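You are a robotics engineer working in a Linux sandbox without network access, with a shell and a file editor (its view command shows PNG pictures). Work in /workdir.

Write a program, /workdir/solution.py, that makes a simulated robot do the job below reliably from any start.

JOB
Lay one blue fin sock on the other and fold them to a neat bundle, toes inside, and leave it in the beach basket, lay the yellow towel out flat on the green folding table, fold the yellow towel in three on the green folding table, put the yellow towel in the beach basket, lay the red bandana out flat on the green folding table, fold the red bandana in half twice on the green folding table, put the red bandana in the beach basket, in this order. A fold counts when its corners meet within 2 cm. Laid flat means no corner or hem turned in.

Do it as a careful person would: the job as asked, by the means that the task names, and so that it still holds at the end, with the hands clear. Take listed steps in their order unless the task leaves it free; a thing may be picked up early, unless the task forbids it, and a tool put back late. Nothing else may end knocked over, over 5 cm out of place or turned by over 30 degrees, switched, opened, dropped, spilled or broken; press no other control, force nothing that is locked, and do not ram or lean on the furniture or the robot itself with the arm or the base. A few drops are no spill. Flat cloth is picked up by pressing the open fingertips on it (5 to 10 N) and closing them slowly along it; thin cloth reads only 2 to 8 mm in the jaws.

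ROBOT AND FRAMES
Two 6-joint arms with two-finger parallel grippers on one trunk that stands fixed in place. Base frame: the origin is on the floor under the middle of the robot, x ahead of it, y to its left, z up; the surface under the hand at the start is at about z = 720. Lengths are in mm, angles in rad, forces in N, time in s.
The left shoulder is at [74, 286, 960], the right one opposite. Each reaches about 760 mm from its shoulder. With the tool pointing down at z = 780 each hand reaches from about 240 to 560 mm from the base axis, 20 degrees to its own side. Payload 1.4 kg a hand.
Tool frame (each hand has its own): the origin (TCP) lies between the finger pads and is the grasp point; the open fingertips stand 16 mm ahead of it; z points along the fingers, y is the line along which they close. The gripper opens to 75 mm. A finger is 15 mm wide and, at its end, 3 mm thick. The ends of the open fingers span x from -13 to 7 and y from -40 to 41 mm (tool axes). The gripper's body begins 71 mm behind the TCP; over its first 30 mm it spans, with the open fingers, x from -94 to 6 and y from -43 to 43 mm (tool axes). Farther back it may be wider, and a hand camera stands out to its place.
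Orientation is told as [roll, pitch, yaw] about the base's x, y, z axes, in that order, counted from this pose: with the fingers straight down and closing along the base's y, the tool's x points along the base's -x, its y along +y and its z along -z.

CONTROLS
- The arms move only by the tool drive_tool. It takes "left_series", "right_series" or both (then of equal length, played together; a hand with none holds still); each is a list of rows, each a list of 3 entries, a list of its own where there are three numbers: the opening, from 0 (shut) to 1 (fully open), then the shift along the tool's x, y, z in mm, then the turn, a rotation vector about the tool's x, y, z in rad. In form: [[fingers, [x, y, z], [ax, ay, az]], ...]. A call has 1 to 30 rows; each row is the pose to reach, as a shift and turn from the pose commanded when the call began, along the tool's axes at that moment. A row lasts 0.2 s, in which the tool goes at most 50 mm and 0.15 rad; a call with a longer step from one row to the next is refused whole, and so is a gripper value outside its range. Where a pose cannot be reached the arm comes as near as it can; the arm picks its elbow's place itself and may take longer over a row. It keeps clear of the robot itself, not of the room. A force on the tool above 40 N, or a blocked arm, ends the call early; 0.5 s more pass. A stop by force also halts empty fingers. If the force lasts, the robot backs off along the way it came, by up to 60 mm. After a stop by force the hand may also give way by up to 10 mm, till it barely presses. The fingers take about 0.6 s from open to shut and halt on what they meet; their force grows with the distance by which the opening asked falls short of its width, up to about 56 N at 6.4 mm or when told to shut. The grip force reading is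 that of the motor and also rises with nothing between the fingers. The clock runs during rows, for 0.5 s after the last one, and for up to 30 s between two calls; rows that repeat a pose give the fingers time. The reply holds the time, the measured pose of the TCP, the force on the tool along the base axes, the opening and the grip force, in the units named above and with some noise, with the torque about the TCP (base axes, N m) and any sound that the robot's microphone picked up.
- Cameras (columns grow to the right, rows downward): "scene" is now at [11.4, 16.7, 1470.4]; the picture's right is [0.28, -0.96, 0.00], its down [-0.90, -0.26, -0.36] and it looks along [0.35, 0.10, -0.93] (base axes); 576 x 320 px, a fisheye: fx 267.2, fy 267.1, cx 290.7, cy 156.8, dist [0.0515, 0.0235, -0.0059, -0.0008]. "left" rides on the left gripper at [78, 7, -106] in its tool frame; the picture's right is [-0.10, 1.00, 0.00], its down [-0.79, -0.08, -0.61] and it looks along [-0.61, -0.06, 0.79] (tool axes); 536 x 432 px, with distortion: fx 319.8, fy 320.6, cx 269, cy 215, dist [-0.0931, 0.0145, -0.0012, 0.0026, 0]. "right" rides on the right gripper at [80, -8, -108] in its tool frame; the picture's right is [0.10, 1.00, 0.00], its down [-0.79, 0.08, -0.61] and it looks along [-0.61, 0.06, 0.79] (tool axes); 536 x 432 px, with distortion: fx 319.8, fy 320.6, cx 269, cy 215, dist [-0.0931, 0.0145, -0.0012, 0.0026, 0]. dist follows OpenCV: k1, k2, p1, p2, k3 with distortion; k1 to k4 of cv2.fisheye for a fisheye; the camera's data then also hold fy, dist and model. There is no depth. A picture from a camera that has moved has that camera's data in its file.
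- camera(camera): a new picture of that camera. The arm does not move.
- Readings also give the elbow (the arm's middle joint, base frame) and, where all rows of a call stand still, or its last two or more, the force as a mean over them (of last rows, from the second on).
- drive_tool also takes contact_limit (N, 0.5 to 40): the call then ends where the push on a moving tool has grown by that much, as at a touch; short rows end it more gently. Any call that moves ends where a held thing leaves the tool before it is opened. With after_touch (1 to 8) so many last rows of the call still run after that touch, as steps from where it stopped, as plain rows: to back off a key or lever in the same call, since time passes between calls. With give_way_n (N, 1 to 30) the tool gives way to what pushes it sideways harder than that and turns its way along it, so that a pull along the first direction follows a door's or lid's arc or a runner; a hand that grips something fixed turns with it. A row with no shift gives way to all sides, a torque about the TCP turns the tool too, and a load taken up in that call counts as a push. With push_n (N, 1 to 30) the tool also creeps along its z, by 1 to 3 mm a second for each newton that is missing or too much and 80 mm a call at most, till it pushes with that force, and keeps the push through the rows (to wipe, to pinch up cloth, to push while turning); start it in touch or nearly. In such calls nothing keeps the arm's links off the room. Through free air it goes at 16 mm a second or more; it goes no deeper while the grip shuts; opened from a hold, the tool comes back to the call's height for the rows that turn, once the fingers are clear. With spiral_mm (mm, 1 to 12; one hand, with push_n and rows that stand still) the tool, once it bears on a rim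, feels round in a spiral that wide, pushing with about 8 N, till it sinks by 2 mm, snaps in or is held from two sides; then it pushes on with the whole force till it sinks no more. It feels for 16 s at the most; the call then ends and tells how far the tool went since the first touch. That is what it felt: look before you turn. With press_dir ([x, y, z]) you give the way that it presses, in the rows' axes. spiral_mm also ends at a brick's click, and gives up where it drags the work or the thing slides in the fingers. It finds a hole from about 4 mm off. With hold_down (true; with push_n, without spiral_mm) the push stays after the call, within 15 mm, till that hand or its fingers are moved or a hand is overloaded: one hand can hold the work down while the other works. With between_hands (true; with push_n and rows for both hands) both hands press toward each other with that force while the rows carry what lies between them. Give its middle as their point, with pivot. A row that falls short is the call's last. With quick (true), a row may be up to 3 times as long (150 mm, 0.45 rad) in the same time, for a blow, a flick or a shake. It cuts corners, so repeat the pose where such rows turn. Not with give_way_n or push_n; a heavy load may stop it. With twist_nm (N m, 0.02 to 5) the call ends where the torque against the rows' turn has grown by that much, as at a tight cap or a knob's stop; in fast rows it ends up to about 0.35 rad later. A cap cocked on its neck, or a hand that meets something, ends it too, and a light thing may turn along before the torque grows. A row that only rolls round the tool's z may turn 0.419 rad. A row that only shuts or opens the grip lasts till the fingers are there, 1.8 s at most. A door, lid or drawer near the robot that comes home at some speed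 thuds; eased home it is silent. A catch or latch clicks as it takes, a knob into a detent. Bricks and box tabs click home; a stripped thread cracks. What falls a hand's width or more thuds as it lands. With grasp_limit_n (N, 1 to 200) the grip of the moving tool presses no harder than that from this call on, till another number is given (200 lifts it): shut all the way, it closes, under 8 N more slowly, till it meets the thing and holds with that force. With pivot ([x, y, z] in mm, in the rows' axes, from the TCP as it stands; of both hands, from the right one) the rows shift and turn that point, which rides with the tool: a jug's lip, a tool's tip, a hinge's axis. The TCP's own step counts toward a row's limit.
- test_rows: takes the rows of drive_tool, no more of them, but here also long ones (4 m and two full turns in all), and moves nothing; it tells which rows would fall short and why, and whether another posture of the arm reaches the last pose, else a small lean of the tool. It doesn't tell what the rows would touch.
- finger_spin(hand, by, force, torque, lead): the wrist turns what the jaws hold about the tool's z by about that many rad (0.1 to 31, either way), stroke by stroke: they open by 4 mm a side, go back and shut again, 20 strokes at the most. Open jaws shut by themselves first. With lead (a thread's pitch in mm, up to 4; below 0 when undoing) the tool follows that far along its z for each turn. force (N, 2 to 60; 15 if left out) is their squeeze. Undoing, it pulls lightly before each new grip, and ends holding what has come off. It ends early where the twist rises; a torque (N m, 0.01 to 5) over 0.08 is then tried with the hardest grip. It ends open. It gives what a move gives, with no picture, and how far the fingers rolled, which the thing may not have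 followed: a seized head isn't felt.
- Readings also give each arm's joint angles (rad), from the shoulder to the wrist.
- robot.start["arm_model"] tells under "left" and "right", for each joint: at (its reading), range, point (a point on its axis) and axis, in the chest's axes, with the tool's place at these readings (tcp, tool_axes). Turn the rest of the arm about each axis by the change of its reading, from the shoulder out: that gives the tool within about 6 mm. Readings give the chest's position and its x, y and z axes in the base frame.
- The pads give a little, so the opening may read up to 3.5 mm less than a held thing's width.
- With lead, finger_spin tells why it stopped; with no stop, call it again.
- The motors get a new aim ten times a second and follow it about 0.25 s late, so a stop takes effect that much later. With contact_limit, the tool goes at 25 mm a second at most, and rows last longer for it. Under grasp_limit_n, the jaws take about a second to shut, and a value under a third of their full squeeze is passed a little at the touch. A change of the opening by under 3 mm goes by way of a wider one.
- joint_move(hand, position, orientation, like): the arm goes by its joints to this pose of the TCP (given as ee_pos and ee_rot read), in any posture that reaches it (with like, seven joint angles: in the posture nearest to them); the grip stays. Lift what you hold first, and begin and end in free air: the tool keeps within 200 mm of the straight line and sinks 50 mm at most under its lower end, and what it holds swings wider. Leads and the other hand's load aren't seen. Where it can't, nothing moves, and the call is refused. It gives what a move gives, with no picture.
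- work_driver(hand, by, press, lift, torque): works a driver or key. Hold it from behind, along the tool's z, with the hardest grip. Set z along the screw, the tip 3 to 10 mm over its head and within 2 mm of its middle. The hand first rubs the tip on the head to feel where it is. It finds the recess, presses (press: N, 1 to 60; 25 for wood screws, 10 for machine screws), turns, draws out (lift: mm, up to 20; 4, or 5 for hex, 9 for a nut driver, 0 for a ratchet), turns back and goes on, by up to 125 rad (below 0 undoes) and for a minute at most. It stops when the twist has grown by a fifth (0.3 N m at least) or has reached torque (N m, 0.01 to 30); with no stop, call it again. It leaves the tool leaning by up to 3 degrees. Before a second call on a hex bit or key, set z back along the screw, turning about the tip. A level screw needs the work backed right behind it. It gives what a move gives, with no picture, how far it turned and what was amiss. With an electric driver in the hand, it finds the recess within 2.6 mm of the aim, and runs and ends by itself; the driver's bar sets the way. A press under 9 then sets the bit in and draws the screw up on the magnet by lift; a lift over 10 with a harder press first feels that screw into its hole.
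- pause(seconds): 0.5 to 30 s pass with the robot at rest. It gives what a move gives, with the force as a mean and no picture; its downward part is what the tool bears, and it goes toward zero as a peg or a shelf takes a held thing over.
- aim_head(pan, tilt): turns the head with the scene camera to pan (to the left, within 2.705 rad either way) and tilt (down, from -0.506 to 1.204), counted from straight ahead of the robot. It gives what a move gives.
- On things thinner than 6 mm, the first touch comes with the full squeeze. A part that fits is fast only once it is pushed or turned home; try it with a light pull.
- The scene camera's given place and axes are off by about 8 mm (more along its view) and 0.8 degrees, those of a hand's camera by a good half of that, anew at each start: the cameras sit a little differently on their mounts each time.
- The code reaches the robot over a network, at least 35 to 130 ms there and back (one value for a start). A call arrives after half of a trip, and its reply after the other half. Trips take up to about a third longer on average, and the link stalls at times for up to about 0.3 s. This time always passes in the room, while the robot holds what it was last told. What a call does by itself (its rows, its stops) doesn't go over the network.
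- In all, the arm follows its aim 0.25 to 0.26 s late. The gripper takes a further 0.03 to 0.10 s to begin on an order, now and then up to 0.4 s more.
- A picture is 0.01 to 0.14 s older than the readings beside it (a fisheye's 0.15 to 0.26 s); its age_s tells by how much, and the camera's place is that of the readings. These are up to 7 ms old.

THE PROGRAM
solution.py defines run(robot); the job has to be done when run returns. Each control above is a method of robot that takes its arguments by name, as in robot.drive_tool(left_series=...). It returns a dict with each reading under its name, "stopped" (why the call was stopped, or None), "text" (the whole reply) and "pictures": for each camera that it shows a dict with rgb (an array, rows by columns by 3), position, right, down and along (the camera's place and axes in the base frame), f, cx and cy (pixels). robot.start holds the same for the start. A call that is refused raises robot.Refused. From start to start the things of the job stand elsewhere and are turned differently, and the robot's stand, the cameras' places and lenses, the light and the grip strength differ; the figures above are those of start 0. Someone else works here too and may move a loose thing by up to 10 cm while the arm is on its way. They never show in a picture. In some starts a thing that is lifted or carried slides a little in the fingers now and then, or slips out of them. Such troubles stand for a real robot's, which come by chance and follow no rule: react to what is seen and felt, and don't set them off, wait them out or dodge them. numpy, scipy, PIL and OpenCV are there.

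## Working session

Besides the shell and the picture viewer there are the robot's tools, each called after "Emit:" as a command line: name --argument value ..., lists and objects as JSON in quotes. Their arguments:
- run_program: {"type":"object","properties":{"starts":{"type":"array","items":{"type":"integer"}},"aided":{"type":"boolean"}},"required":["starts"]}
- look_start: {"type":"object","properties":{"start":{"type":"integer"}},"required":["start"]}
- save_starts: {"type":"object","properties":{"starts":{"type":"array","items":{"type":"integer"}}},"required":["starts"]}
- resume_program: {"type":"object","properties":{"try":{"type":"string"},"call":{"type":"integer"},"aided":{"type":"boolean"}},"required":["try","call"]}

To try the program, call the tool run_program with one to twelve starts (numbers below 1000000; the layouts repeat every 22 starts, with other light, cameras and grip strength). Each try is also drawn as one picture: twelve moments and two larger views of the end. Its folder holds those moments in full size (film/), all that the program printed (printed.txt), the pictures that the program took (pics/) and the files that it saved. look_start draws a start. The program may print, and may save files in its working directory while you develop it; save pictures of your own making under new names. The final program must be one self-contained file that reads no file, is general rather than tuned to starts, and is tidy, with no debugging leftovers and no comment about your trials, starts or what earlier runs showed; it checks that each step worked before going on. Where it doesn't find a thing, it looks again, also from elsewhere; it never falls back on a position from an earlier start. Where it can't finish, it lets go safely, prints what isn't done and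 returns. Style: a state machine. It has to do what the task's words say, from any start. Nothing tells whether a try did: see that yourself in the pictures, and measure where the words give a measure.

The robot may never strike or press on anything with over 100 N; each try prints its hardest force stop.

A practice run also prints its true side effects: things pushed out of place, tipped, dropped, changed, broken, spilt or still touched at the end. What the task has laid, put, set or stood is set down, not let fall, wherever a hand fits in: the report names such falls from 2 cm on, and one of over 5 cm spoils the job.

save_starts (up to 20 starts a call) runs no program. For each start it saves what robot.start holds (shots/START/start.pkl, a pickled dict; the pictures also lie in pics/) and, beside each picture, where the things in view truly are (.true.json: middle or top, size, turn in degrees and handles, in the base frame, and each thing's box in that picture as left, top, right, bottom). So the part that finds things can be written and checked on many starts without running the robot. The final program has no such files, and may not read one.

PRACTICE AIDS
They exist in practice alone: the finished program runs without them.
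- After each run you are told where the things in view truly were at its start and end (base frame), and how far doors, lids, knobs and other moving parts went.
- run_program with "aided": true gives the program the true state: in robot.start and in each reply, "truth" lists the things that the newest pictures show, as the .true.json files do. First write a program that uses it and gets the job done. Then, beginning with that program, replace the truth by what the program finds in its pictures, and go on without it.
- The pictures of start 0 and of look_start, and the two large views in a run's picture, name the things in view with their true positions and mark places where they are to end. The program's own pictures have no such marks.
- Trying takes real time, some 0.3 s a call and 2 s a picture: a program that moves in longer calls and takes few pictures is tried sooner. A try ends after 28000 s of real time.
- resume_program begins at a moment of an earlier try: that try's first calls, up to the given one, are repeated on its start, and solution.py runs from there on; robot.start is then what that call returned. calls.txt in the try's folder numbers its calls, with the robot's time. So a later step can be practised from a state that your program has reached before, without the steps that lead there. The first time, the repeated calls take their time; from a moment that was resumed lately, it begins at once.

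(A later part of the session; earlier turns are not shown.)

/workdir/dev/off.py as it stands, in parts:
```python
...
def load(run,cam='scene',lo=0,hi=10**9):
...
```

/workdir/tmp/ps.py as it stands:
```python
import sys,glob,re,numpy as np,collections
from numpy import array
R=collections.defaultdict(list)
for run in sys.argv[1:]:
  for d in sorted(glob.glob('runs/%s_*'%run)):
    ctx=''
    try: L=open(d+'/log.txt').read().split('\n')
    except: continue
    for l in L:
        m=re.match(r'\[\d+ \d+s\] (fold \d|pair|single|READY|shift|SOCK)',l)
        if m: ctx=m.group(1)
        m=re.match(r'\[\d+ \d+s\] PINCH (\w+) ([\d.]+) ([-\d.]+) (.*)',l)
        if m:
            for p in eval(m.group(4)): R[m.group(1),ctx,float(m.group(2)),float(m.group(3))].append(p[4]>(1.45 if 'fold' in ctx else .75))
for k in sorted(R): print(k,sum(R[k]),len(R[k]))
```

Emit:
run_program --starts '[53,59,45,54,57,62,63,65,60,50,61,55]' --aided true

```text
start 53: the program ran to its end; ended at 701 s after 453 calls; force stops 0; side effects: none; picture: runs/089_start53/film.png
truly, at the start (base frame, mm): beach basket top [400.0, -750.0, 724.0], turned -90.0 degrees; blue fin sock middle [380.0, -274.0, 723.0], its own corners (two of the hem, then the upper outer ends) [[229.0, -166.0, 726.0], [343.0, -349.0, 722.0], [566.0, -333.0, 723.0], [556.0, -258.0, 726.0]], the middle of its top edge [359.0, -253.0, 722.0], 100% lying open; blue fin sock middle [375.0, -450.0, 723.0], its own corners (two of the hem, then the upper outer ends) [[254.0, -309.0, 726.0], [320.0, -515.0, 722.0], [541.0, -553.0, 723.0], [549.0, -478.0, 726.0]], the middle of its top edge [359.0, -425.0, 722.0], 100% lying open; yellow towel middle [313.0, -8.0, 743.0], its own corners [[267.0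, 40.0, 723.0], [365.0, 111.0, 727.0], [392.0, 48.0, 748.0], [231.0, -158.0, 723.0]], 27% lying open; green folding table top [500.0, -340.0, 720.0], turned -90.0 degrees; red bandana middle [656.0, 1.0, 745.0], its own corners [[670.0, 7.0, 721.0], [586.0, -134.0, 723.0], [740.0, 3.0, 721.0], [696.0, 139.0, 721.0]], 16% lying open
truly, at the end (base frame, mm): beach basket top [399.0, -757.0, 724.0], turned -89.0 degrees; blue fin sock middle [538.0, -676.0, 741.0], its own corners (two of the hem, then the upper outer ends) [[548.0, -663.0, 750.0], [547.0, -742.0, 736.0], [471.0, -691.0, 743.0], [485.0, -627.0, 734.0]], the middle of its top edge [558.0, -655.0, 725.0], 39% lying open; blue fin sock middle [538.0, -678.0, 740.0], its own corners (two of the hem, then the upper outer ends) [[569.0, -670.0, 745.0], [530.0, -737.0, 755.0], [473.0, -698.0, 729.0], [501.0, -646.0, 725.0]], the middle of its top edge [542.0, -653.0, 733.0], 35% lying open; yellow towel middle [344.0, -777.0, 736.0], its own corners [[440.0, -832.0, 749.0], [429.0, -642.0, 733.0], [251.0, -638.0, 727.0], [295.0, -897.0, 751.0]], 32% lying open; green folding table top [500.0, -340.0, 720.0], turned -90.0 degrees; red bandana middle [394.0, 11.0, 723.0], its own corners [[629.0, -126.0, 721.0], [503.0, 269.0, 720.0], [401.0, 138.0, 721.0], [248.0, -206.0, 746.0]], 76% lying open; beach basket middle [399.0, -757.0, 740.0], turned -89.0 degrees
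50 s, lay one sock on the other: done
70 s, fold the toes in: done
91 s, fold the cuffs over: done
115 s, put the socks in the basket: done
119 s, check the socks in the basket: done
157 s, move the bandana aside: done
205 s, draw the towel out: done
208 s, make room for the towel: done
422 s, lay the towel out flat: done
437 s, fold the towel in three: to be done over
524 s, lay the towel out flat: done
558 s, fold the towel in three: done
620 s, put the towel in the basket: done

start 59: the program ran to its end; ended at 157 s after 123 calls; force stops 0; side effects: fin sock is still touched; picture: runs/089_start59/film.png
truly, at the start (base frame, mm): beach basket top [450.0, -500.0, 724.0], turned -90.0 degrees; blue fin sock middle [430.0, -24.0, 723.0], its own corners (two of the hem, then the upper outer ends) [[279.0, 84.0, 726.0], [393.0, -100.0, 722.0], [616.0, -83.0, 723.0], [606.0, -8.0, 726.0]], the middle of its top edge [409.0, -3.0, 722.0], 100% lying open; blue fin sock middle [425.0, -201.0, 723.0], its own corners (two of the hem, then the upper outer ends) [[304.0, -59.0, 726.0], [370.0, -265.0, 722.0], [591.0, -303.0, 723.0], [599.0, -228.0, 726.0]], the middle of its top edge [409.0, -175.0, 722.0], 100% lying open; yellow towel middle [359.0, 233.0, 742.0], its own corners [[309.0, 273.0, 723.0], [410.0, 371.0, 723.0], [448.0, 296.0, 731.0], [241.0, 122.0, 751.0]], 26% lying open; green folding table top [550.0, -90.0, 720.0], turned -90.0 degrees; red bandana middle [704.0, 323.0, 748.0], its own corners [[727.0, 323.0, 721.0], [626.0, 191.0, 722.0], [787.0, 313.0, 721.0], [774.0, 454.0, 721.0]], 17% lying open
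truly, at the end (base frame, mm): beach basket top [450.0, -500.0, 724.0], turned -90.0 degrees; blue fin sock middle [547.0, -415.0, 738.0], its own corners (two of the hem, then the upper outer ends) [[566.0, -427.0, 730.0], [506.0, -449.0, 750.0], [482.0, -425.0, 734.0], [509.0, -367.0, 729.0]], the middle of its top edge [574.0, -396.0, 729.0], 31% lying open; blue fin sock middle [285.0, -405.0, 792.0], its own corners (two of the hem, then the upper outer ends) [[210.0, -336.0, 724.0], [322.0, -447.0, 725.0], [329.0, -434.0, 932.0], [335.0, -453.0, 913.0]], the middle of its top edge [255.0, -404.0, 761.0], 38% lying open; yellow towel middle [359.0, 233.0, 742.0], its own corners [[309.0, 273.0, 723.0], [410.0, 371.0, 723.0], [448.0, 296.0, 731.0], [240.0, 120.0, 746.0]], 26% lying open; green folding table top [550.0, -90.0, 720.0], turned -90.0 degrees; red bandana middle [704.0, 323.0, 748.0], its own corners [[727.0, 323.0, 721.0], [626.0, 191.0, 722.0], [787.0, 313.0, 721.0], [774.0, 454.0, 721.0]], 17% lying open; beach basket middle [450.0, -500.0, 740.0], turned -90.0 degrees
29 s, lay one sock on the other: done
50 s, fold the toes in: done
71 s, fold the cuffs over: done
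104 s, put the socks in the basket: done
107 s, check the socks in the basket: to be done over
Setback: the sock is not in view
Setback: the sock is not in view
Setback: the sock is not in view
Setback: the sock is not in view

start 45: the program ran to its end; ended at 578 s after 328 calls; force stops 0; side effects: bandana is still touched; picture: runs/089_start45/film.png
truly, at the start (base frame, mm): beach basket top [400.0, -350.0, 724.0], turned -90.0 degrees; blue fin sock middle [380.0, 126.0, 723.0], its own corners (two of the hem, then the upper outer ends) [[229.0, 234.0, 726.0], [343.0, 51.0, 722.0], [566.0, 67.0, 723.0], [556.0, 142.0, 726.0]], the middle of its top edge [359.0, 147.0, 722.0], 100% lying open; blue fin sock middle [375.0, -50.0, 723.0], its own corners (two of the hem, then the upper outer ends) [[254.0, 91.0, 726.0], [320.0, -115.0, 722.0], [541.0, -153.0, 723.0], [549.0, -78.0, 726.0]], the middle of its top edge [359.0, -25.0, 722.0], 100% lying open; yellow towel middle [300.0, 445.0, 742.0], its own corners [[243.0, 471.0, 723.0], [305.0, 576.0, 723.0], [368.0, 529.0, 730.0], [267.0, 289.0, 726.0]], 26% lying open; green folding table top [500.0, 60.0, 720.0], turned -90.0 degrees; red bandana middle [639.0, 426.0, 751.0], its own corners [[671.0, 416.0, 721.0], [542.0, 327.0, 721.0], [695.0, 417.0, 721.0], [683.0, 566.0, 721.0]], 14% lying open; beach basket middle [400.0, -350.0, 740.0], turned -90.0 degrees
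truly, at the end (base frame, mm): beach basket top [400.0, -350.0, 724.0], turned -90.0 degrees; blue fin sock middle [543.0, -426.0, 738.0], its own corners (two of the hem, then the upper outer ends) [[555.0, -410.0, 728.0], [494.0, -443.0, 725.0], [559.0, -436.0, 725.0], [569.0, -460.0, 725.0]], the middle of its top edge [559.0, -448.0, 751.0], 37% lying open; blue fin sock middle [545.0, -426.0, 763.0], its own corners (two of the hem, then the upper outer ends) [[592.0, -440.0, 730.0], [464.0, -418.0, 771.0], [571.0, -476.0, 747.0], [573.0, -481.0, 754.0]], the middle of its top edge [548.0, -429.0, 784.0], 35% lying open; yellow towel middle [314.0, 438.0, 745.0], its own corners [[267.0, 515.0, 723.0], [425.0, 517.0, 723.0], [376.0, 491.0, 769.0], [282.0, 311.0, 723.0]], 23% lying open; green folding table top [500.0, 60.0, 720.0], turned -90.0 degrees; red bandana middle [489.0, 32.0, 721.0], its own corners [[290.0, 251.0, 721.0], [271.0, -159.0, 722.0], [685.0, -184.0, 725.0], [692.0, 219.0, 736.0]], 100% lying open; beach basket middle [400.0, -350.0, 740.0], turned -90.0 degrees
truly, parts that move: jaw of the second pink peg turns from 0 (shut) to 17 (open) degrees: -0 at the start, -0 to -0 on the way, -0 at the end
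67 s, away: done
277 s, lay the bandana out flat: done
323 s, fold the bandana in half: to be done over
555 s, lay the bandana out flat: done

start 54: the program ran to its end; ended at 695 s after 405 calls; force stops 0; side effects: bandana is still touched; picture: runs/089_start54/film.png
truly, at the start (base frame, mm): blue fin sock middle [380.0, 26.0, 723.0], its own corners (two of the hem, then the upper outer ends) [[229.0, 134.0, 726.0], [343.0, -49.0, 722.0], [566.0, -33.0, 723.0], [556.0, 42.0, 726.0]], the middle of its top edge [359.0, 47.0, 722.0], 100% lying open; blue fin sock middle [375.0, -150.0, 723.0], its own corners (two of the hem, then the upper outer ends) [[254.0, -9.0, 726.0], [320.0, -215.0, 722.0], [541.0, -253.0, 723.0], [549.0, -178.0, 726.0]], the middle of its top edge [359.0, -125.0, 722.0], 100% lying open; yellow towel middle [305.0, 377.0, 743.0], its own corners [[246.0, 403.0, 723.0], [316.0, 511.0, 723.0], [367.0, 453.0, 729.0], [214.0, 265.0, 754.0]], 26% lying open; green folding table top [500.0, -40.0, 720.0], turned -90.0 degrees; red bandana middle [618.0, 401.0, 751.0], its own corners [[635.0, 414.0, 721.0], [557.0, 276.0, 723.0], [682.0, 418.0, 742.0], [634.0, 536.0, 721.0]], 14% lying open
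truly, at the end (base frame, mm): beach basket top [430.0, -433.0, 724.0], turned 95.0 degrees; blue fin sock middle [587.0, -486.0, 769.0], its own corners (two of the hem, then the upper outer ends) [[635.0, -512.0, 783.0], [514.0, -507.0, 758.0], [599.0, -527.0, 755.0], [562.0, -508.0, 764.0]], the middle of its top edge [584.0, -490.0, 781.0], 33% lying open; blue fin sock middle [587.0, -507.0, 742.0], its own corners (two of the hem, then the upper outer ends) [[632.0, -508.0, 729.0], [518.0, -525.0, 727.0], [615.0, -512.0, 740.0], [591.0, -530.0, 725.0]], the middle of its top edge [580.0, -516.0, 745.0], 36% lying open; yellow towel middle [309.0, 444.0, 747.0], its own corners [[290.0, 477.0, 723.0], [348.0, 560.0, 723.0], [314.0, 480.0, 729.0], [356.0, 351.0, 723.0]], 20% lying open; green folding table top [500.0, -40.0, 720.0], turned -90.0 degrees; red bandana middle [352.0, 24.0, 728.0], its own corners [[311.0, 239.0, 726.0], [430.0, -119.0, 721.0], [468.0, -92.0, 724.0], [291.0, 229.0, 757.0]], 32% lying open; beach basket middle [430.0, -433.0, 740.0], turned 95.0 degrees
71 s, away: done
194 s, lay the bandana out flat: done
247 s, fold the bandana in half: done
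321 s, fold the bandana in half again: to be done over
487 s, lay the bandana out flat: done
551 s, fold the bandana in half: done
616 s, fold the bandana in half again: to be done over

start 57: the program ran to its end; ended at 1064 s after 986 calls; force stops 0; side effects: none; picture: runs/089_start57/film.png
truly, at the start (base frame, mm): beach basket top [444.0, -781.0, 724.0], turned 87.0 degrees; blue fin sock middle [380.0, -274.0, 723.0], its own corners (two of the hem, then the upper outer ends) [[229.0, -166.0, 726.0], [343.0, -349.0, 722.0], [566.0, -333.0, 723.0], [556.0, -258.0, 726.0]], the middle of its top edge [359.0, -253.0, 722.0], 100% lying open; blue fin sock middle [375.0, -450.0, 723.0], its own corners (two of the hem, then the upper outer ends) [[254.0, -309.0, 726.0], [320.0, -515.0, 722.0], [541.0, -553.0, 723.0], [549.0, -478.0, 726.0]], the middle of its top edge [359.0, -425.0, 722.0], 100% lying open; yellow towel middle [341.0, 63.0, 740.0], its own corners [[306.0, 110.0, 723.0], [416.0, 178.0, 723.0], [447.0, 94.0, 735.0], [201.0, 49.0, 723.0]], 28% lying open; green folding table top [500.0, -340.0, 720.0], turned -90.0 degrees; red bandana middle [639.0, 35.0, 749.0], its own corners [[660.0, 46.0, 721.0], [574.0, -98.0, 721.0], [700.0, 62.0, 773.0], [691.0, 197.0, 721.0]], 17% lying open
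truly, at the end (base frame, mm): blue fin sock middle [602.0, -703.0, 768.0], its own corners (two of the hem, then the upper outer ends) [[647.0, -710.0, 768.0], [556.0, -730.0, 750.0], [615.0, -714.0, 761.0], [627.0, -673.0, 738.0]], the middle of its top edge [594.0, -678.0, 776.0], 33% lying open; yellow towel middle [681.0, 213.0, 700.0], its own corners [[629.0, 288.0, 523.0], [599.0, 246.0, 604.0], [603.0, 196.0, 723.0], [613.0, 215.0, 731.0]], 19% lying open; red bandana middle [444.0, -46.0, 723.0], its own corners [[221.0, -168.0, 723.0], [249.0, 154.0, 721.0], [656.0, 131.0, 761.0], [615.0, -205.0, 721.0]], 87% lying open
etback: a move fell short: out of reach
Setback: a move fell short: out of reach
Setback: a move fell short: out of reach
Setback: a move fell short: out of reach
Setback: a move fell short: out of reach
Setback: a move fell short: out of reach
Setback: a move fell short: out of reach
Setback: a move fell short: out of reach
Setback: a move fell short: out of reach
Setback: a move fell short: out of reach
Setback: a move fell short: out of reach
Setback: a move fell short: out of reach
Setback: a move fell short: out of reach
Setback: a move fell short: out of reach
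Setback: a move fell short: out of reach
Setback: a move fell short: out of reach
Setback: a move fell short: out of reach
Setback: a move fell short: out of reach
Setback: a move fell short: out of reach
Setback: a move fell short: out of reach
Setback: a move fell short: out of reach
Setback: a move fell short: out of reach
Setback: a move fell short: out of reach
Setback: a move fell short: out of reach
Setback: a move fell short: out of reach
Setback: a move fell short: out of reach
Setback: a move fell short: out of reach
Setback: a move fell short: out of reach
Setback: a move fell short: out of reach
Setback: a move fell short: out of reach
Setback: a move fell short: out of reach
Setback: a move fell short: out of reach
Setback: a move fell short: out of reach
Setback: a move fell short: out of reach
Setback: a move fell short: out of reach
Setback: a move fell short: out of reach
Setback: a move fell short: out of reach
Setback: a move fell short: out of reach
Setback: a move fell short: out of reach
Setback: a move fell short: out of reach
Setback: a move fell short: out of reach
Setback: a move fell short: out of reach
Setback: a move fell short: out of reach
Setback: a move fell short: out of reach
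Setback: a move fell short: out of reach
Setback: a move fell short: out of reach
Setback: a move fell short: out of reach
Setback: a move fell short: out of reach
Setback: a move fell short: out of reach
Setback: a move fell short: out of reach
Setback: a move fell short: out of reach
Setback: a move fell short: out of reach
Setback: a move fell short: out of reach
Setback: a move fell short: out of reach
Setback: a move fell short: out of reach
Setback: a move fell short: out of reach
Setback: a move fell short: out of reach
Setback: a move fell short: out of reach
Setback: a move fell short: out of reach
Setback: a move fell short: out of reach
Setback: a move fell short: out of reach

start 62: the program ran to its end; ended at 700 s after 402 calls; force stops 0; side effects: bandana is still touched; picture: runs/089_start62/film.png
truly, at the start (base frame, mm): beach basket top [400.0, -450.0, 724.0], turned -90.0 degrees; blue fin sock middle [380.0, 26.0, 723.0], its own corners (two of the hem, then the upper outer ends) [[229.0, 134.0, 726.0], [343.0, -50.0, 722.0], [566.0, -33.0, 723.0], [556.0, 42.0, 726.0]], the middle of its top edge [359.0, 47.0, 722.0], 100% lying open; blue fin sock middle [375.0, -151.0, 723.0], its own corners (two of the hem, then the upper outer ends) [[254.0, -9.0, 726.0], [320.0, -215.0, 722.0], [541.0, -253.0, 723.0], [549.0, -178.0, 726.0]], the middle of its top edge [359.0, -125.0, 722.0], 100% lying open; yellow towel middle [394.0, 301.0, 742.0], its own corners [[348.0, 347.0, 723.0], [444.0, 419.0, 723.0], [474.0, 355.0, 732.0], [311.0, 160.0, 723.0]], 28% lying open; green folding table top [500.0, -40.0, 720.0], turned -90.0 degrees; red bandana middle [637.0, 386.0, 748.0], its own corners [[661.0, 396.0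, 721.0], [588.0, 248.0, 722.0], [697.0, 406.0, 745.0], [685.0, 527.0, 729.0]], 15% lying open
truly, at the end (base frame, mm): beach basket top [400.0, -450.0, 724.0], turned -90.0 degrees; blue fin sock middle [542.0, -534.0, 739.0], its own corners (two of the hem, then the upper outer ends) [[592.0, -530.0, 735.0], [459.0, -541.0, 725.0], [557.0, -538.0, 726.0], [531.0, -551.0, 725.0]], the middle of its top edge [536.0, -545.0, 752.0], 40% lying open; blue fin sock middle [546.0, -530.0, 766.0], its own corners (two of the hem, then the upper outer ends) [[590.0, -535.0, 757.0], [481.0, -516.0, 739.0], [566.0, -574.0, 744.0], [597.0, -528.0, 772.0]], the middle of its top edge [547.0, -493.0, 782.0], 34% lying open; yellow towel middle [311.0, 451.0, 743.0], its own corners [[267.0, 500.0, 723.0], [305.0, 557.0, 725.0], [304.0, 476.0, 728.0], [313.0, 362.0, 727.0]], 25% lying open; green folding table top [500.0, -40.0, 720.0], turned -90.0 degrees; red bandana middle [401.0, -11.0, 742.0], its own corners [[429.0, 67.0, 721.0], [528.0, -19.0, 721.0], [449.0, -8.0, 723.0], [474.0, 35.0, 725.0]], 18% lying open; beach basket middle [400.0, -450.0, 740.0], turned -90.0 degrees
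63 s, away: done
231 s, lay the bandana out flat: done
282 s, fold the bandana in half: to be done over
354 s, lay the bandana out flat: done
431 s, fold the bandana in half: to be done over
563 s, lay the bandana out flat: done
606 s, fold the bandana in half: done
Setback: the bandana slipped out of the fingers
676 s, fold the bandana in half again: to be done over

start 63: the program ran to its end; ended at 715 s after 418 calls; force stops 0; side effects: none; picture: runs/089_start63/film.png
truly, at the start (base frame, mm): beach basket top [400.0, -550.0, 724.0], turned -90.0 degrees; blue fin sock middle [380.0, -74.0, 723.0], its own corners (two of the hem, then the upper outer ends) [[229.0, 34.0, 726.0], [343.0, -149.0, 722.0], [566.0, -133.0, 723.0], [556.0, -58.0, 726.0]], the middle of its top edge [359.0, -53.0, 722.0], 100% lying open; blue fin sock middle [375.0, -250.0, 723.0], its own corners (two of the hem, then the upper outer ends) [[254.0, -109.0, 726.0], [320.0, -315.0, 722.0], [541.0, -353.0, 723.0], [549.0, -278.0, 726.0]], the middle of its top edge [359.0, -225.0, 722.0], 100% lying open; yellow towel middle [330.0, 307.0, 742.0], its own corners [[275.0, 334.0, 723.0], [349.0, 446.0, 723.0], [409.0, 388.0, 731.0], [224.0, 232.0, 723.0]], 27% lying open; green folding table top [500.0, -140.0, 720.0], turned -90.0 degrees; red bandana middle [620.0, 267.0, 743.0], its own corners [[630.0, 262.0, 721.0], [516.0, 171.0, 725.0], [670.0, 288.0, 721.0], [701.0, 390.0, 722.0]], 19% lying open
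truly, at the end (base frame, mm): blue fin sock middle [557.0, -602.0, 757.0], its own corners (two of the hem, then the upper outer ends) [[579.0, -606.0, 742.0], [501.0, -626.0, 762.0], [571.0, -659.0, 737.0], [587.0, -601.0, 738.0]], the middle of its top edge [558.0, -557.0, 764.0], 40% lying open; yellow towel middle [305.0, 393.0, 746.0], its own corners [[247.0, 405.0, 723.0], [333.0, 461.0, 658.0], [324.0, 471.0, 730.0], [245.0, 335.0, 737.0]], 19% lying open; green folding table top [500.0, -140.0, 720.0], turned -90.0 degrees; red bandana middle [452.0, -14.0, 721.0], its own corners [[252.0, 191.0, 721.0], [629.0, 155.0, 721.0], [649.0, -227.0, 726.0], [248.0, -200.0, 721.0]], 98% lying open
80 s, away: done
190 s, lay the bandana out flat: done
Setback: the pinch missed the bandana
331 s, fold the bandana in half: to be done over
384 s, lay the bandana out flat: done
438 s, fold the bandana in half: done
507 s, fold the bandana in half again: done

start 65: the program ran to its end; ended at 705 s after 440 calls; force stops 0; side effects: none; picture: runs/089_start65/film.png
truly, at the start (base frame, mm): beach basket top [450.0, -500.0, 724.0], turned -90.0 degrees; blue fin sock middle [430.0, -24.0, 723.0], its own corners (two of the hem, then the upper outer ends) [[279.0, 84.0, 726.0], [393.0, -99.0, 722.0], [616.0, -83.0, 723.0], [606.0, -8.0, 726.0]], the middle of its top edge [409.0, -3.0, 722.0], 100% lying open; blue fin sock middle [425.0, -200.0, 723.0], its own corners (two of the hem, then the upper outer ends) [[304.0, -59.0, 726.0], [370.0, -265.0, 722.0], [591.0, -303.0, 723.0], [599.0, -228.0, 726.0]], the middle of its top edge [409.0, -175.0, 722.0], 100% lying open; yellow towel middle [325.0, 256.0, 743.0], its own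 corners [[278.0, 287.0, 723.0], [367.0, 381.0, 723.0], [404.0, 329.0, 738.0], [208.0, 220.0, 723.0]], 25% lying open; green folding table top [550.0, -90.0, 720.0], turned -90.0 degrees; red bandana middle [663.0, 351.0, 749.0], its own corners [[685.0, 344.0, 721.0], [583.0, 226.0, 730.0], [741.0, 334.0, 721.0], [709.0, 476.0, 721.0]], 15% lying open
truly, at the end (base frame, mm): beach basket top [450.0, -500.0, 724.0], turned -90.0 degrees; blue fin sock middle [604.0, -591.0, 740.0], its own corners (two of the hem, then the upper outer ends) [[639.0, -604.0, 725.0], [537.0, -608.0, 729.0], [586.0, -618.0, 725.0], [623.0, -602.0, 731.0]], the middle of its top edge [588.0, -560.0, 753.0], 32% lying open; blue fin sock middle [591.0, -579.0, 769.0], its own corners (two of the hem, then the upper outer ends) [[643.0, -580.0, 741.0], [546.0, -604.0, 750.0], [628.0, -600.0, 770.0], [607.0, -541.0, 755.0]], the middle of its top edge [584.0, -576.0, 773.0], 28% lying open; yellow towel middle [339.0, 415.0, 750.0], its own corners [[334.0, 475.0, 723.0], [411.0, 387.0, 723.0], [329.0, 515.0, 740.0], [262.0, 362.0, 723.0]], 18% lying open; green folding table top [550.0, -90.0, 720.0], turned -90.0 degrees; red bandana middle [338.0, 9.0, 725.0], its own corners [[260.0, 120.0, 736.0], [246.0, 107.0, 726.0], [260.0, 123.0, 721.0], [247.0, 120.0, 730.0]], 26% lying open
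85 s, away: done
249 s, lay the bandana out flat: done
310 s, fold the bandana in half: done
398 s, fold the bandana in half again: done
581 s, lay the bandana out flat: done
633 s, fold the bandana in half: done

start 60: the program ran to its end; ended at 746 s after 410 calls; force stops 0; side effects: bandana is still touched; picture: runs/089_start60/film.png
truly, at the start (base frame, mm): beach basket top [523.0, 425.0, 724.0], turned 95.0 degrees; blue fin sock middle [570.0, -76.0, 723.0], its own corners (two of the hem, then the upper outer ends) [[721.0, -184.0, 726.0], [607.0, -1.0, 722.0], [384.0, -17.0, 723.0], [394.0, -92.0, 726.0]], the middle of its top edge [591.0, -97.0, 722.0], 100% lying open; blue fin sock middle [575.0, 100.0, 723.0], its own corners (two of the hem, then the upper outer ends) [[696.0, -41.0, 726.0], [630.0, 165.0, 722.0], [409.0, 203.0, 723.0], [401.0, 128.0, 726.0]], the middle of its top edge [591.0, 75.0, 722.0], 100% lying open; yellow towel middle [624.0, -412.0, 742.0], its own corners [[681.0, -444.0, 723.0], [612.0, -543.0, 723.0], [543.0, -489.0, 732.0], [724.0, -288.0, 759.0]], 26% lying open; green folding table top [450.0, -10.0, 720.0], turned 90.0 degrees; red bandana middle [321.0, -359.0, 754.0], its own corners [[296.0, -369.0, 721.0], [382.0, -233.0, 721.0], [262.0, -358.0, 721.0], [283.0, -501.0, 721.0]], 15% lying open
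truly, at the end (base frame, mm): beach basket top [523.0, 425.0, 724.0], turned 95.0 degrees; blue fin sock middle [637.0, 498.0, 737.0], its own corners (two of the hem, then the upper outer ends) [[683.0, 496.0, 727.0], [626.0, 502.0, 746.0], [589.0, 422.0, 726.0], [612.0, 473.0, 725.0]], the middle of its top edge [668.0, 496.0, 746.0], 38% lying open; blue fin sock middle [621.0, 515.0, 762.0], its own corners (two of the hem, then the upper outer ends) [[673.0, 497.0, 767.0], [636.0, 534.0, 753.0], [607.0, 519.0, 735.0], [637.0, 477.0, 752.0]], the middle of its top edge [651.0, 500.0, 801.0], 29% lying open; yellow towel middle [624.0, -412.0, 742.0], its own corners [[681.0, -444.0, 723.0], [612.0, -543.0, 723.0], [543.0, -489.0, 732.0], [724.0, -288.0, 759.0]], 26% lying open; green folding table top [450.0, -10.0, 720.0], turned 90.0 degrees; red bandana middle [374.0, -105.0, 728.0], its own corners [[320.0, -262.0, 735.0], [317.0, -261.0, 731.0], [323.0, -257.0, 721.0], [534.0, 56.0, 733.0]], 25% lying open; beach basket middle [523.0, 425.0, 740.0], turned 95.0 degrees
truly, parts that move: middle sliding door slides from 0 (shut) to 950 (open) mm: 950 at the start, 950 to 950 on the way, 950 at the end; inner sliding door slides from 0 (shut) to 1900 (open) mm: 1900 at the start, 1900 to 1900 on the way, 1900 at the end; jaw of the second pink peg turns from 0 (shut) to 17 (open) degrees: -0 at the start, -0 to -0 on the way, -0 at the end; jaw of the third orange peg turns from 0 (shut) to 17 (open) degrees: -0 at the start, -0 to -0 on the way, -0 at the end; jaw of the third green peg turns from 0 (shut) to 17 (open) degrees: -0 at the start, -0 to -0 on the way, -0 at the end
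58 s, away: done
247 s, lay the bandana out flat: done
292 s, fold the bandana in half: done
358 s, fold the bandana in half again: done
571 s, lay the bandana out flat: done
630 s, fold the bandana in half: done
Setback: a move fell short: stopped in row 8 (left hand): the arm was blocked (arm near the other arm); the commanded pose is now the measured one
700 s, fold the bandana in half again: to be done over

start 50: the program ran to its end; ended at 532 s after 303 calls; force stops 0; side effects: bandana is still touched; picture: runs/089_start50/film.png
truly, at the start (base frame, mm): blue fin sock middle [380.0, 26.0, 723.0], its own corners (two of the hem, then the upper outer ends) [[229.0, 134.0, 726.0], [343.0, -50.0, 722.0], [566.0, -33.0, 723.0], [556.0, 42.0, 726.0]], the middle of its top edge [359.0, 47.0, 722.0], 100% lying open; blue fin sock middle [375.0, -151.0, 723.0], its own corners (two of the hem, then the upper outer ends) [[254.0, -9.0, 726.0], [320.0, -215.0, 722.0], [541.0, -253.0, 723.0], [549.0, -178.0, 726.0]], the middle of its top edge [359.0, -125.0, 722.0], 100% lying open; yellow towel middle [391.0, 384.0, 742.0], its own corners [[342.0, 403.0, 723.0], [410.0, 524.0, 723.0], [455.0, 465.0, 731.0], [322.0, 236.0, 734.0]], 25% lying open; green folding table top [500.0, -40.0, 720.0], turned -90.0 degrees; red bandana middle [680.0, 348.0, 756.0], its own corners [[709.0, 350.0, 721.0], [583.0, 249.0, 729.0], [731.0, 330.0, 728.0], [754.0, 475.0, 721.0]], 13% lying open
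truly, at the end (base frame, mm): beach basket top [474.0, -448.0, 724.0], turned -91.0 degrees; blue fin sock middle [611.0, -523.0, 767.0], its own corners (two of the hem, then the upper outer ends) [[662.0, -527.0, 785.0], [548.0, -505.0, 755.0], [637.0, -568.0, 753.0], [586.0, -589.0, 748.0]], the middle of its top edge [618.0, -517.0, 786.0], 34% lying open; blue fin sock middle [618.0, -536.0, 741.0], its own corners (two of the hem, then the upper outer ends) [[657.0, -508.0, 726.0], [551.0, -527.0, 725.0], [667.0, -537.0, 728.0], [678.0, -506.0, 766.0]], the middle of its top edge [592.0, -550.0, 746.0], 37% lying open; yellow towel middle [312.0, 440.0, 747.0], its own corners [[318.0, 514.0, 723.0], [375.0, 516.0, 724.0], [314.0, 524.0, 777.0], [328.0, 310.0, 723.0]], 19% lying open; green folding table top [500.0, -40.0, 720.0], turned -90.0 degrees; red bandana middle [572.0, -4.0, 723.0], its own corners [[706.0, 180.0, 721.0], [652.0, -208.0, 734.0], [659.0, -210.0, 721.0], [670.0, 193.0, 733.0]], 48% lying open
truly, parts that move: middle sliding door slides from 0 (shut) to 950 (open) mm: 950 at the start, 950 to 950 on the way, 950 at the end; inner sliding door slides from 0 (shut) to 1900 (open) mm: 1900 at the start, 1900 to 1900 on the way, 1900 at the end
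65 s, away: done
186 s, lay the bandana out flat: done
240 s, fold the bandana in half: done
309 s, fold the bandana in half again: done
492 s, lay the bandana out flat: done

start 61: the program ran to its end; ended at 689 s after 378 calls; force stops 0; side effects: none; picture: runs/089_start61/film.png
truly, at the start (base frame, mm): beach basket top [400.0, -550.0, 724.0], turned -90.0 degrees; blue fin sock middle [380.0, -74.0, 723.0], its own corners (two of the hem, then the upper outer ends) [[229.0, 34.0, 726.0], [343.0, -150.0, 722.0], [566.0, -133.0, 723.0], [556.0, -58.0, 726.0]], the middle of its top edge [359.0, -53.0, 722.0], 100% lying open; blue fin sock middle [375.0, -251.0, 723.0], its own corners (two of the hem, then the upper outer ends) [[254.0, -109.0, 726.0], [320.0, -315.0, 722.0], [541.0, -353.0, 723.0], [549.0, -278.0, 726.0]], the middle of its top edge [359.0, -225.0, 722.0], 100% lying open; yellow towel middle [350.0, 300.0, 742.0], its own corners [[302.0, 317.0, 723.0], [370.0, 438.0, 723.0], [433.0, 381.0, 735.0], [236.0, 220.0, 747.0]], 26% lying open; green folding table top [500.0, -140.0, 720.0], turned -90.0 degrees; red bandana middle [667.0, 280.0, 749.0], its own corners [[689.0, 298.0, 721.0], [628.0, 140.0, 723.0], [742.0, 315.0, 745.0], [665.0, 439.0, 728.0]], 15% lying open
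truly, at the end (base frame, mm): blue fin sock middle [547.0, -620.0, 766.0], its own corners (two of the hem, then the upper outer ends) [[573.0, -615.0, 745.0], [494.0, -619.0, 748.0], [581.0, -639.0, 741.0], [571.0, -603.0, 760.0]], the middle of its top edge [550.0, -586.0, 780.0], 35% lying open; yellow towel middle [297.0, 386.0, 738.0], its own corners [[210.0, 417.0, 723.0], [327.0, 490.0, 629.0], [340.0, 475.0, 735.0], [208.0, 359.0, 723.0]], 24% lying open; green folding table top [500.0, -140.0, 720.0], turned -90.0 degrees; red bandana middle [351.0, -10.0, 725.0], its own corners [[256.0, 66.0, 733.0], [272.0, 77.0, 721.0], [256.0, 91.0, 723.0], [254.0, 85.0, 729.0]], 26% lying open
62 s, away: done
242 s, lay the bandana out flat: done
299 s, fold the bandana in half: done
372 s, fold the bandana in half again: to be done over
599 s, lay the bandana out flat: done
645 s, fold the bandana in half: done

start 55: the program ran to its end; ended at 622 s after 337 calls; force stops 0; side effects: none; picture: runs/089_start55/film.png
truly, at the start (base frame, mm): beach basket top [400.0, -450.0, 724.0], turned -90.0 degrees; blue fin sock middle [380.0, 26.0, 723.0], its own corners (two of the hem, then the upper outer ends) [[229.0, 134.0, 726.0], [343.0, -49.0, 722.0], [566.0, -33.0, 723.0], [556.0, 42.0, 726.0]], the middle of its top edge [359.0, 47.0, 722.0], 100% lying open; blue fin sock middle [375.0, -150.0, 723.0], its own corners (two of the hem, then the upper outer ends) [[254.0, -9.0, 726.0], [320.0, -215.0, 722.0], [541.0, -253.0, 723.0], [549.0, -178.0, 726.0]], the middle of its top edge [359.0, -125.0, 722.0], 100% lying open; yellow towel middle [371.0, 385.0, 742.0], its own corners [[330.0, 431.0, 723.0], [430.0, 495.0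, 723.0], [468.0, 427.0, 732.0], [237.0, 355.0, 723.0]], 26% lying open; green folding table top [500.0, -40.0, 720.0], turned -90.0 degrees; red bandana middle [637.0, 309.0, 747.0], its own corners [[650.0, 316.0, 721.0], [589.0, 158.0, 728.0], [738.0, 309.0, 721.0], [659.0, 461.0, 725.0]], 17% lying open
truly, at the end (base frame, mm): blue fin sock middle [538.0, -543.0, 762.0], its own corners (two of the hem, then the upper outer ends) [[591.0, -529.0, 780.0], [494.0, -524.0, 725.0], [556.0, -573.0, 725.0], [594.0, -567.0, 766.0]], the middle of its top edge [537.0, -511.0, 780.0], 33% lying open; yellow towel middle [334.0, 444.0, 746.0], its own corners [[268.0, 529.0, 723.0], [349.0, 515.0, 723.0], [301.0, 355.0, 723.0], [438.0, 484.0, 723.0]], 23% lying open; green folding table top [500.0, -40.0, 720.0], turned -90.0 degrees; red bandana middle [447.0, 36.0, 723.0], its own corners [[257.0, -179.0, 721.0], [319.0, 134.0, 730.0], [638.0, 204.0, 721.0], [633.0, -96.0, 723.0]], 87% lying open; beach basket middle [400.0, -450.0, 740.0], turned -90.0 degrees
95 s, away: done
228 s, lay the bandana out flat: done
292 s, fold the bandana in half: done
377 s, fold the bandana in half again: to be done over
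Setback: the bandana slipped out of the fingers
```

```bash
cd /workdir; python3 tmp/f2.py 1 089 | cut -c4-; python3 tmp/f2.py 0 089 | cut -c4-; python3 tmp/ps.py 089 | grep -v "sock\|shift"; for s in 54 62 63 65 60 50 61 55; do echo == $s; W=230 dev/ev 089 $s 'BORDER|QUAD 1' | grep -v "QUAD 1.*\] [-0-9.]* \[[34][0-9][0-9]" ; done | cut -c1-140; echo; tail -n +18 runs/089_start59/log.txt | W=330 dev/lg;  grep -n -m1 -B9 -A8 "SETBACK a move fell short: out" runs/089_start57/full.txt | W=260 dev/lg
```

```text
_start50 150 lo0 [248.  99.] dlo [1, 6] dup [-11, -2] len 405 | lo [[-2, -5], [-2, -3]] up [[6, 5], [4, 9]] spread 15 ['3.00']
_start54 152 lo0 [250.  99.] dlo [11, -4] dup [10, 2] len 401 | lo [[-4, -6], [-2, -7]] up [[-18, 12], [14, -2]] spread 34 ['3.00']
_start54 328 lo0 [242.  96.] dlo [9, -9] dup [7, -7] len 409 | lo [[-8, -8], [0, -24]] up [[-2, 14], [6, 8]] spread 38 ['3.00']
_start55 164 lo0 [246.  86.] dlo [1, 7] dup [-12, 19] len 407 | lo [[-4, -12], [0, -8]] up [[26, -2], [26, 12]] spread 38 ['3.00', '6.00']
_start60 179 lo0 [248. -95.] dlo [-9, -2] dup [2, -4] len 407 | lo [[10, -1], [6, -4]] up [[6, 7], [14, 0]] spread 11 ['3.00']
_start60 359 lo0 [235. -86.] dlo [4, 6] dup [4, 3] len 406 | lo [[-16, -5], [-12, -2]] up [[-23, 19], [-10, 8]] spread 25 ['3.00']
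_start61 179 lo0 [244.  96.] dlo [6, -1] dup [3, -4] len 409 | lo [[-2, 0], [0, 0]] up [[4, 20], [14, 12]] spread 20 ['3.00']
_start63 277 lo0 [241. 105.] dlo [-2, 2] dup [-13, -4] len 403 | lo [[-6, 0], [-9, -1]] up [[-8, 12], [-7, 14]] spread 15 ['3.00']
_start65 209 lo0 [249. 116.] dlo [0, 0] dup [2, 3] len 408 | lo [[-2, 10], [-3, 10]] up [[0, 11], [8, 12]] spread 11 ['3.00', '6.00']
_start45 159 lo moved [[9, 3], [26, -5]] up-lo [[25, 18], [54, 25]] ['0.00']
_start50 109 lo moved [[17, -2], [26, -5]] up-lo [[-3, 10], [-6, 5]] ['0.00', '12.00']
_start54 110 lo moved [[20, -5], [38, 9]] up-lo [[-3, 9], [3, -11]] ['0.00', '12.00']
_start54 294 lo moved [[27, 7], [35, 3]] up-lo [[7, 7], [-7, 13]] ['0.00']
_start55 129 lo moved [[12, -3], [26, 8]] up-lo [[16, 10], [-7, 1]] ['0.00']
_start57 125 lo moved [[17, 38], [104, -39]] up-lo [[28, -1], [43, 4]] ['0.00']
_start60 146 lo moved [[17, -3], [19, 0]] up-lo [[1, 10], [3, 2]] ['0.00']
_start60 326 lo moved [[20, -14], [19, 7]] up-lo [[5, 7], [-3, 5]] ['0.00']
_start61 146 lo moved [[20, -13], [14, 8]] up-lo [[4, 4], [2, 9]] ['0.00']
_start61 329 lo moved [[14, 0], [13, 7]] up-lo [[-3, 7], [18, -9]] ['0.00']
_start62 130 lo moved [[4, 12], [13, -17]] up-lo [[7, -5], [26, 14]] ['0.00', '12.00']
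_start62 202 lo moved [[-41, -38], [-2, 32]] up-lo [[84, 34], [6, -13]] ['0.00', '12.00', '6.00', '18.00', '14.00']
_start62 331 lo moved [[13, 6], [28, -11]] up-lo [[-4, 10], [-28, 0]] ['0.00']
_start63 157 lo moved [[-13, -8], [19, 22]] up-lo [[39, 20], [-2, -14]] ['0.00', '12.00', '6.00', '18.00']
_start63 236 lo moved [[18, -2], [16, 6]] up-lo [[-3, 13], [3, -2]] ['0.00', '12.00']
_start65 157 lo moved [[5, 6], [19, -3]] up-lo [[-5, -2], [2, 0]] ['0.00', '12.00', '6.00']
_start65 364 lo moved [[11, 0], [21, 6]] up-lo [[6, 7], [18, 19]] ['0.00', '12.00']
('bandana', 'fold 0', 0.0, 0.04) 28 38
('bandana', 'fold 0', 6.0, 0.1) 1 4
('bandana', 'fold 0', 12.0, 0.0) 6 10
('bandana', 'fold 0', 14.0, 0.15) 1 2
('bandana', 'fold 0', 18.0, -0.03) 1 3
('bandana', 'fold 1', 3.0, 0.05) 24 24
('bandana', 'fold 1', 6.0, 0.07) 3 3
('bandana', 'pair', 0.0, 0.04) 111 118
('bandana', 'pair', 6.0, 0.1) 1 2
('bandana', 'pair', 12.0, 0.0) 5 7
('bandana', 'pair', 14.0, 0.15) 1 1
('bandana', 'pair', 18.0, -0.03) 0 1
('bandana', 'single', 0.0, 0.04) 22 23
('bandana', 'single', 12.0, 0.0) 1 1
('towel', 'READY', 0.0, 0.04) 2 2
('towel', 'fold 0', 0.0, 0.04) 2 2
('towel', 'pair', 0.0, 0.04) 7 8
('towel', 'pair', 12.0, 0.0) 1 1
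('towel', 'single', 0.0, 0.04) 1 1
== 54
[180] QUAD 1 [325 -3] 3.06 [223 202 211 206] [-2 13 4 0] 0.58 T [[-29 -3 9] [-15 3 15] [-47 14 14] [-31 -3 7]] top 37
[355] QUAD 1 [334 -1] 3.05 [209 218 203 211] [-1 -1 -1 4] 1.81 T [[-2 -4 1] [-6 33 19] [2 27 9] [-10 11 13]] top 26
== 62
[390] QUAD 1 [343 2] 3.12 [218 208 216 208] [-2 15 4 1] 0 T [[-31 34 31] [-15 10 11] [-14 42 7] [-19 13 27]] top 32
== 63
[304] QUAD 1 [349 -2] 3.10 [211 207 210 209] [-2 0 -1 1] 0 T [[0 15 14] [-2 0 1] [1 1 5] [-1 13 13]] top 19
[304] BORDER 171 [15.2 22.51 28.71] 0
== 65
[250] QUAD 1 [334 -1] 3.08 [208 204 214 207] [-5 4 6 3] 1 T [[-11 -1 4] [0 2 16] [-8 1 15] [-10 0 3]] top 22
[250] BORDER 175 [15.74 19.57 24.09] 0
== 60
[205] QUAD 1 [342 10] -3.10 [205 204 207 205] [-1 0 1 -1] 0 T [[10 202 10] [3 206 4] [7 203 4] [1 195 20]] top 20
[205] BORDER 218 [13.55 18.66 23 ] 0
[386] QUAD 1 [354 9] 3.09 [210 205 216 207] [-0 -1 9 -2] 0 T [[-14 183 26] [-2 195 17] [-9 208 8] [-5 205 1]] top 26
== 50
[177] QUAD 1 [338 -2] 3.09 [210 207 204 205] [-2 6 -1 1] 0.56 T [[-5 14 7] [-10 -1 5] [-9 1 6] [-2 10 5]] top 18
[177] BORDER 183 [15.75 22.53 30.52] 0
== 61
[208] QUAD 1 [341 1] -3.07 [217 207 209 203] [-1 8 -0 2] 0.24 T [[-18 -1 1] [-20 -1 3] [-3 10 11] [-12 18 17]] top 24
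== 55
[204] QUAD 1 [330 -3] -3.11 [221 218 214 213] [1 8 1 1] 0.56 T [[-34 4 1] [-3 27 16] [-4 12 8] [-29 7 13]] top 17

[70 107s] basket 5.20 3.89 [6 -12] 0.00
[70 107s] IN 44876.00 [434 176] T [[123 69 10] [62 48 30] [39 73 14] [67 130 9] [-228 149 3] [-76 123 137] [-126 127 346] [-123 100 325]] top 353
[70 107s] STATE check the socks in the basket UNDONE
[83 119s] SETBACK the sock is not in view
[83 119s] STATE put the socks in the basket setback
[96 131s] SETBACK the sock is not in view
[96 131s] STATE put the socks in the basket setback
[109 143s] SETBACK the sock is not in view
[109 143s] STATE put the socks in the basket setback
[122 156s] SETBACK the sock is not in view
[122 156s] STATE put the socks in the basket setback
[122 156s] LEFT [put the socks in the basket check the socks in the basket lay the towel out flat fold the towel in three put the towel in the basket lay the bandana out flat fold the bandana in half fold the bandana in half again put the bandana in the basket]
[123 157s] real 748.07
331-[223 410s] r [251 -185.93 773 1.57 0.01 -0 75 ] off [0 -0 -1] F [1 1.6 -0.9] w 75.10
332-[224 413s] l [290.18 441.13 935 0.55 0 0 50 ] off [1 1 0] F [-0.3 -0.5 -0.1] w 50.10
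333-[224 413s] r [290.18 -441.13 935 -0.55 0 0 50 ] off [1 -1 1] F [0.4 0.1 0.3] w 49.70
334-[226 414s] FLAT [35 -31 32 -50] [-2 25 7 1] 41.23 T open 0.87 top 41 sides [396 323 408 338] z [3 1 41 1]
335-[226 414s] hems [0.8 0.02 0.54 0.59]
336-[226 414s] pair 0.82 1.05 [1.0 0.45] [[244  139  -1.6  0.1  0.56] [245  -105  1.44 0  0.13]]
337-[227 418s] l [243.56 138.58 780 -1.6 0.1 0 70 ] off [1 -2 4] F [0.3 -0.6 0.5] w 69.90
338-[228 421s] TEXT [right hand out of reach approached as far as the arm can: row 9 row 9: the arm would meet the other arm; short by 10.0 mm and 0.017 rad]
339-[228 421s] r [244.93 -105.39 780 1.44 0 0 70 ] off [2 -1 50] F [-0.2 0.2 0.1] w 72.90
340:[228 421s] SETBACK a move fell short: out of reach
341-[228 421s] STATE lay the bandana out flat setback
342-[229 422s] TEXT [left hand out of reach approached as far as the arm can: row 1 row 1: the arm would meet the other arm; short by 38.0 mm and 0.0 rad]
343-[229 422s] l [290.18 441.13 935 0.55 0 0 50 ] off [-45 -304 -151] F [0.7 0.5 0.4] w 69.90
344-[229 422s] SETBACK a move fell short: out of reach
345-[229 422s] STATE lay the bandana out flat setback
346-[230 423s] TEXT [left hand out of reach approached as far as the arm can: row 1 row 1: the arm would meet the other arm; short by 39.0 mm and 0.0 rad]
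347-[230 423s] l [290.18 441.13 935 0.55 0 0 50 ] off [-45 -304 -151] F [-0.8 -0.4 0.6] w 49.90
348-[230 423s] SETBACK a move fell short: out of reach
```

```bash
cd /workdir && awk '/fold the towel in three DONE/{p=1} /put the towel in the basket DONE/{p=0} p' runs/089_start53/log.txt | grep -E "READY|LAYERS|stow|DRAWN|PINCH|basket |BULGE|IN " | W=200 dev/lg | cut -c1-190; python3 - <<'E'
import cv2,glob,numpy as np
ims=[cv2.resize(cv2.imread(f),(440,440)) for f in sorted(glob.glob('runs/089_start59/dbg/*insock*'))[:1]+glob.glob('runs/089_start53/dbg/*intowel*')]
import pickle
for f in sorted(glob.glob('runs/089_start59/meta/*.pkl')):
    n=int(f[-8:-4])
    if 76<=n<=88: print(n,pickle.load(open(f,'rb'))['camera'])
cv2.imwrite('tmp/b.png',np.hstack(ims))
E
```

```text
[360 567s] READY [303.25 -23.33] 3.09 [177 303 180 306] T [[-176 293 3] [-174 -2 9] [-1 -3 3] [0 290 3]] top 24
[367 576s] PINCH towel 0.00 0.04 [[296 -149] 0.0 -0.1 12.3 12.2 #3:79]
[370 578s] LAYERS 12.20 0.74 [[65 -49 -8] [-56 -49 -31]]
[378 588s] READY [300.01 -32.54] 3.10 [178 305 172 305] T [[-178 297 3] [-181 4 8] [-6 -3 4] [-15 292 3]] top 28
[385 597s] PINCH towel 0.00 0.04 [[298 -165] 0.0 -0.1 6.9 6.7 #3:80]
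[388 600s] LAYERS 6.60 0.68 [[82 -30 7] [-51 -45 -44]]
[393 608s] basket 1.74 2.00 [21 -3] -0.05
[393 608s] stow 0.05 [299.6 -123.41 780 -0.04] [[340.9 -902.8 782  0 ] [341.4 -890.8 766  0 ] [342.1 -876.9 742  0 ]] [0.28 -0.57]
[394 613s] DRAWN T [[9 -95 75] [3 138 13] [-174 136 7] [-122 -121 33]] top 75
[401 620s] basket 4.27 4.26 [-27 -6] 0.03
[401 620s] IN 1.00 0.94 [173 265 171 260] T [[21 -58 29] [1 132 13] [-177 127 7] [-121 -129 31]] top 64
[401 620s] BULGE 5.66 92
77 scene
80 scene
83 scene
87 scene
```

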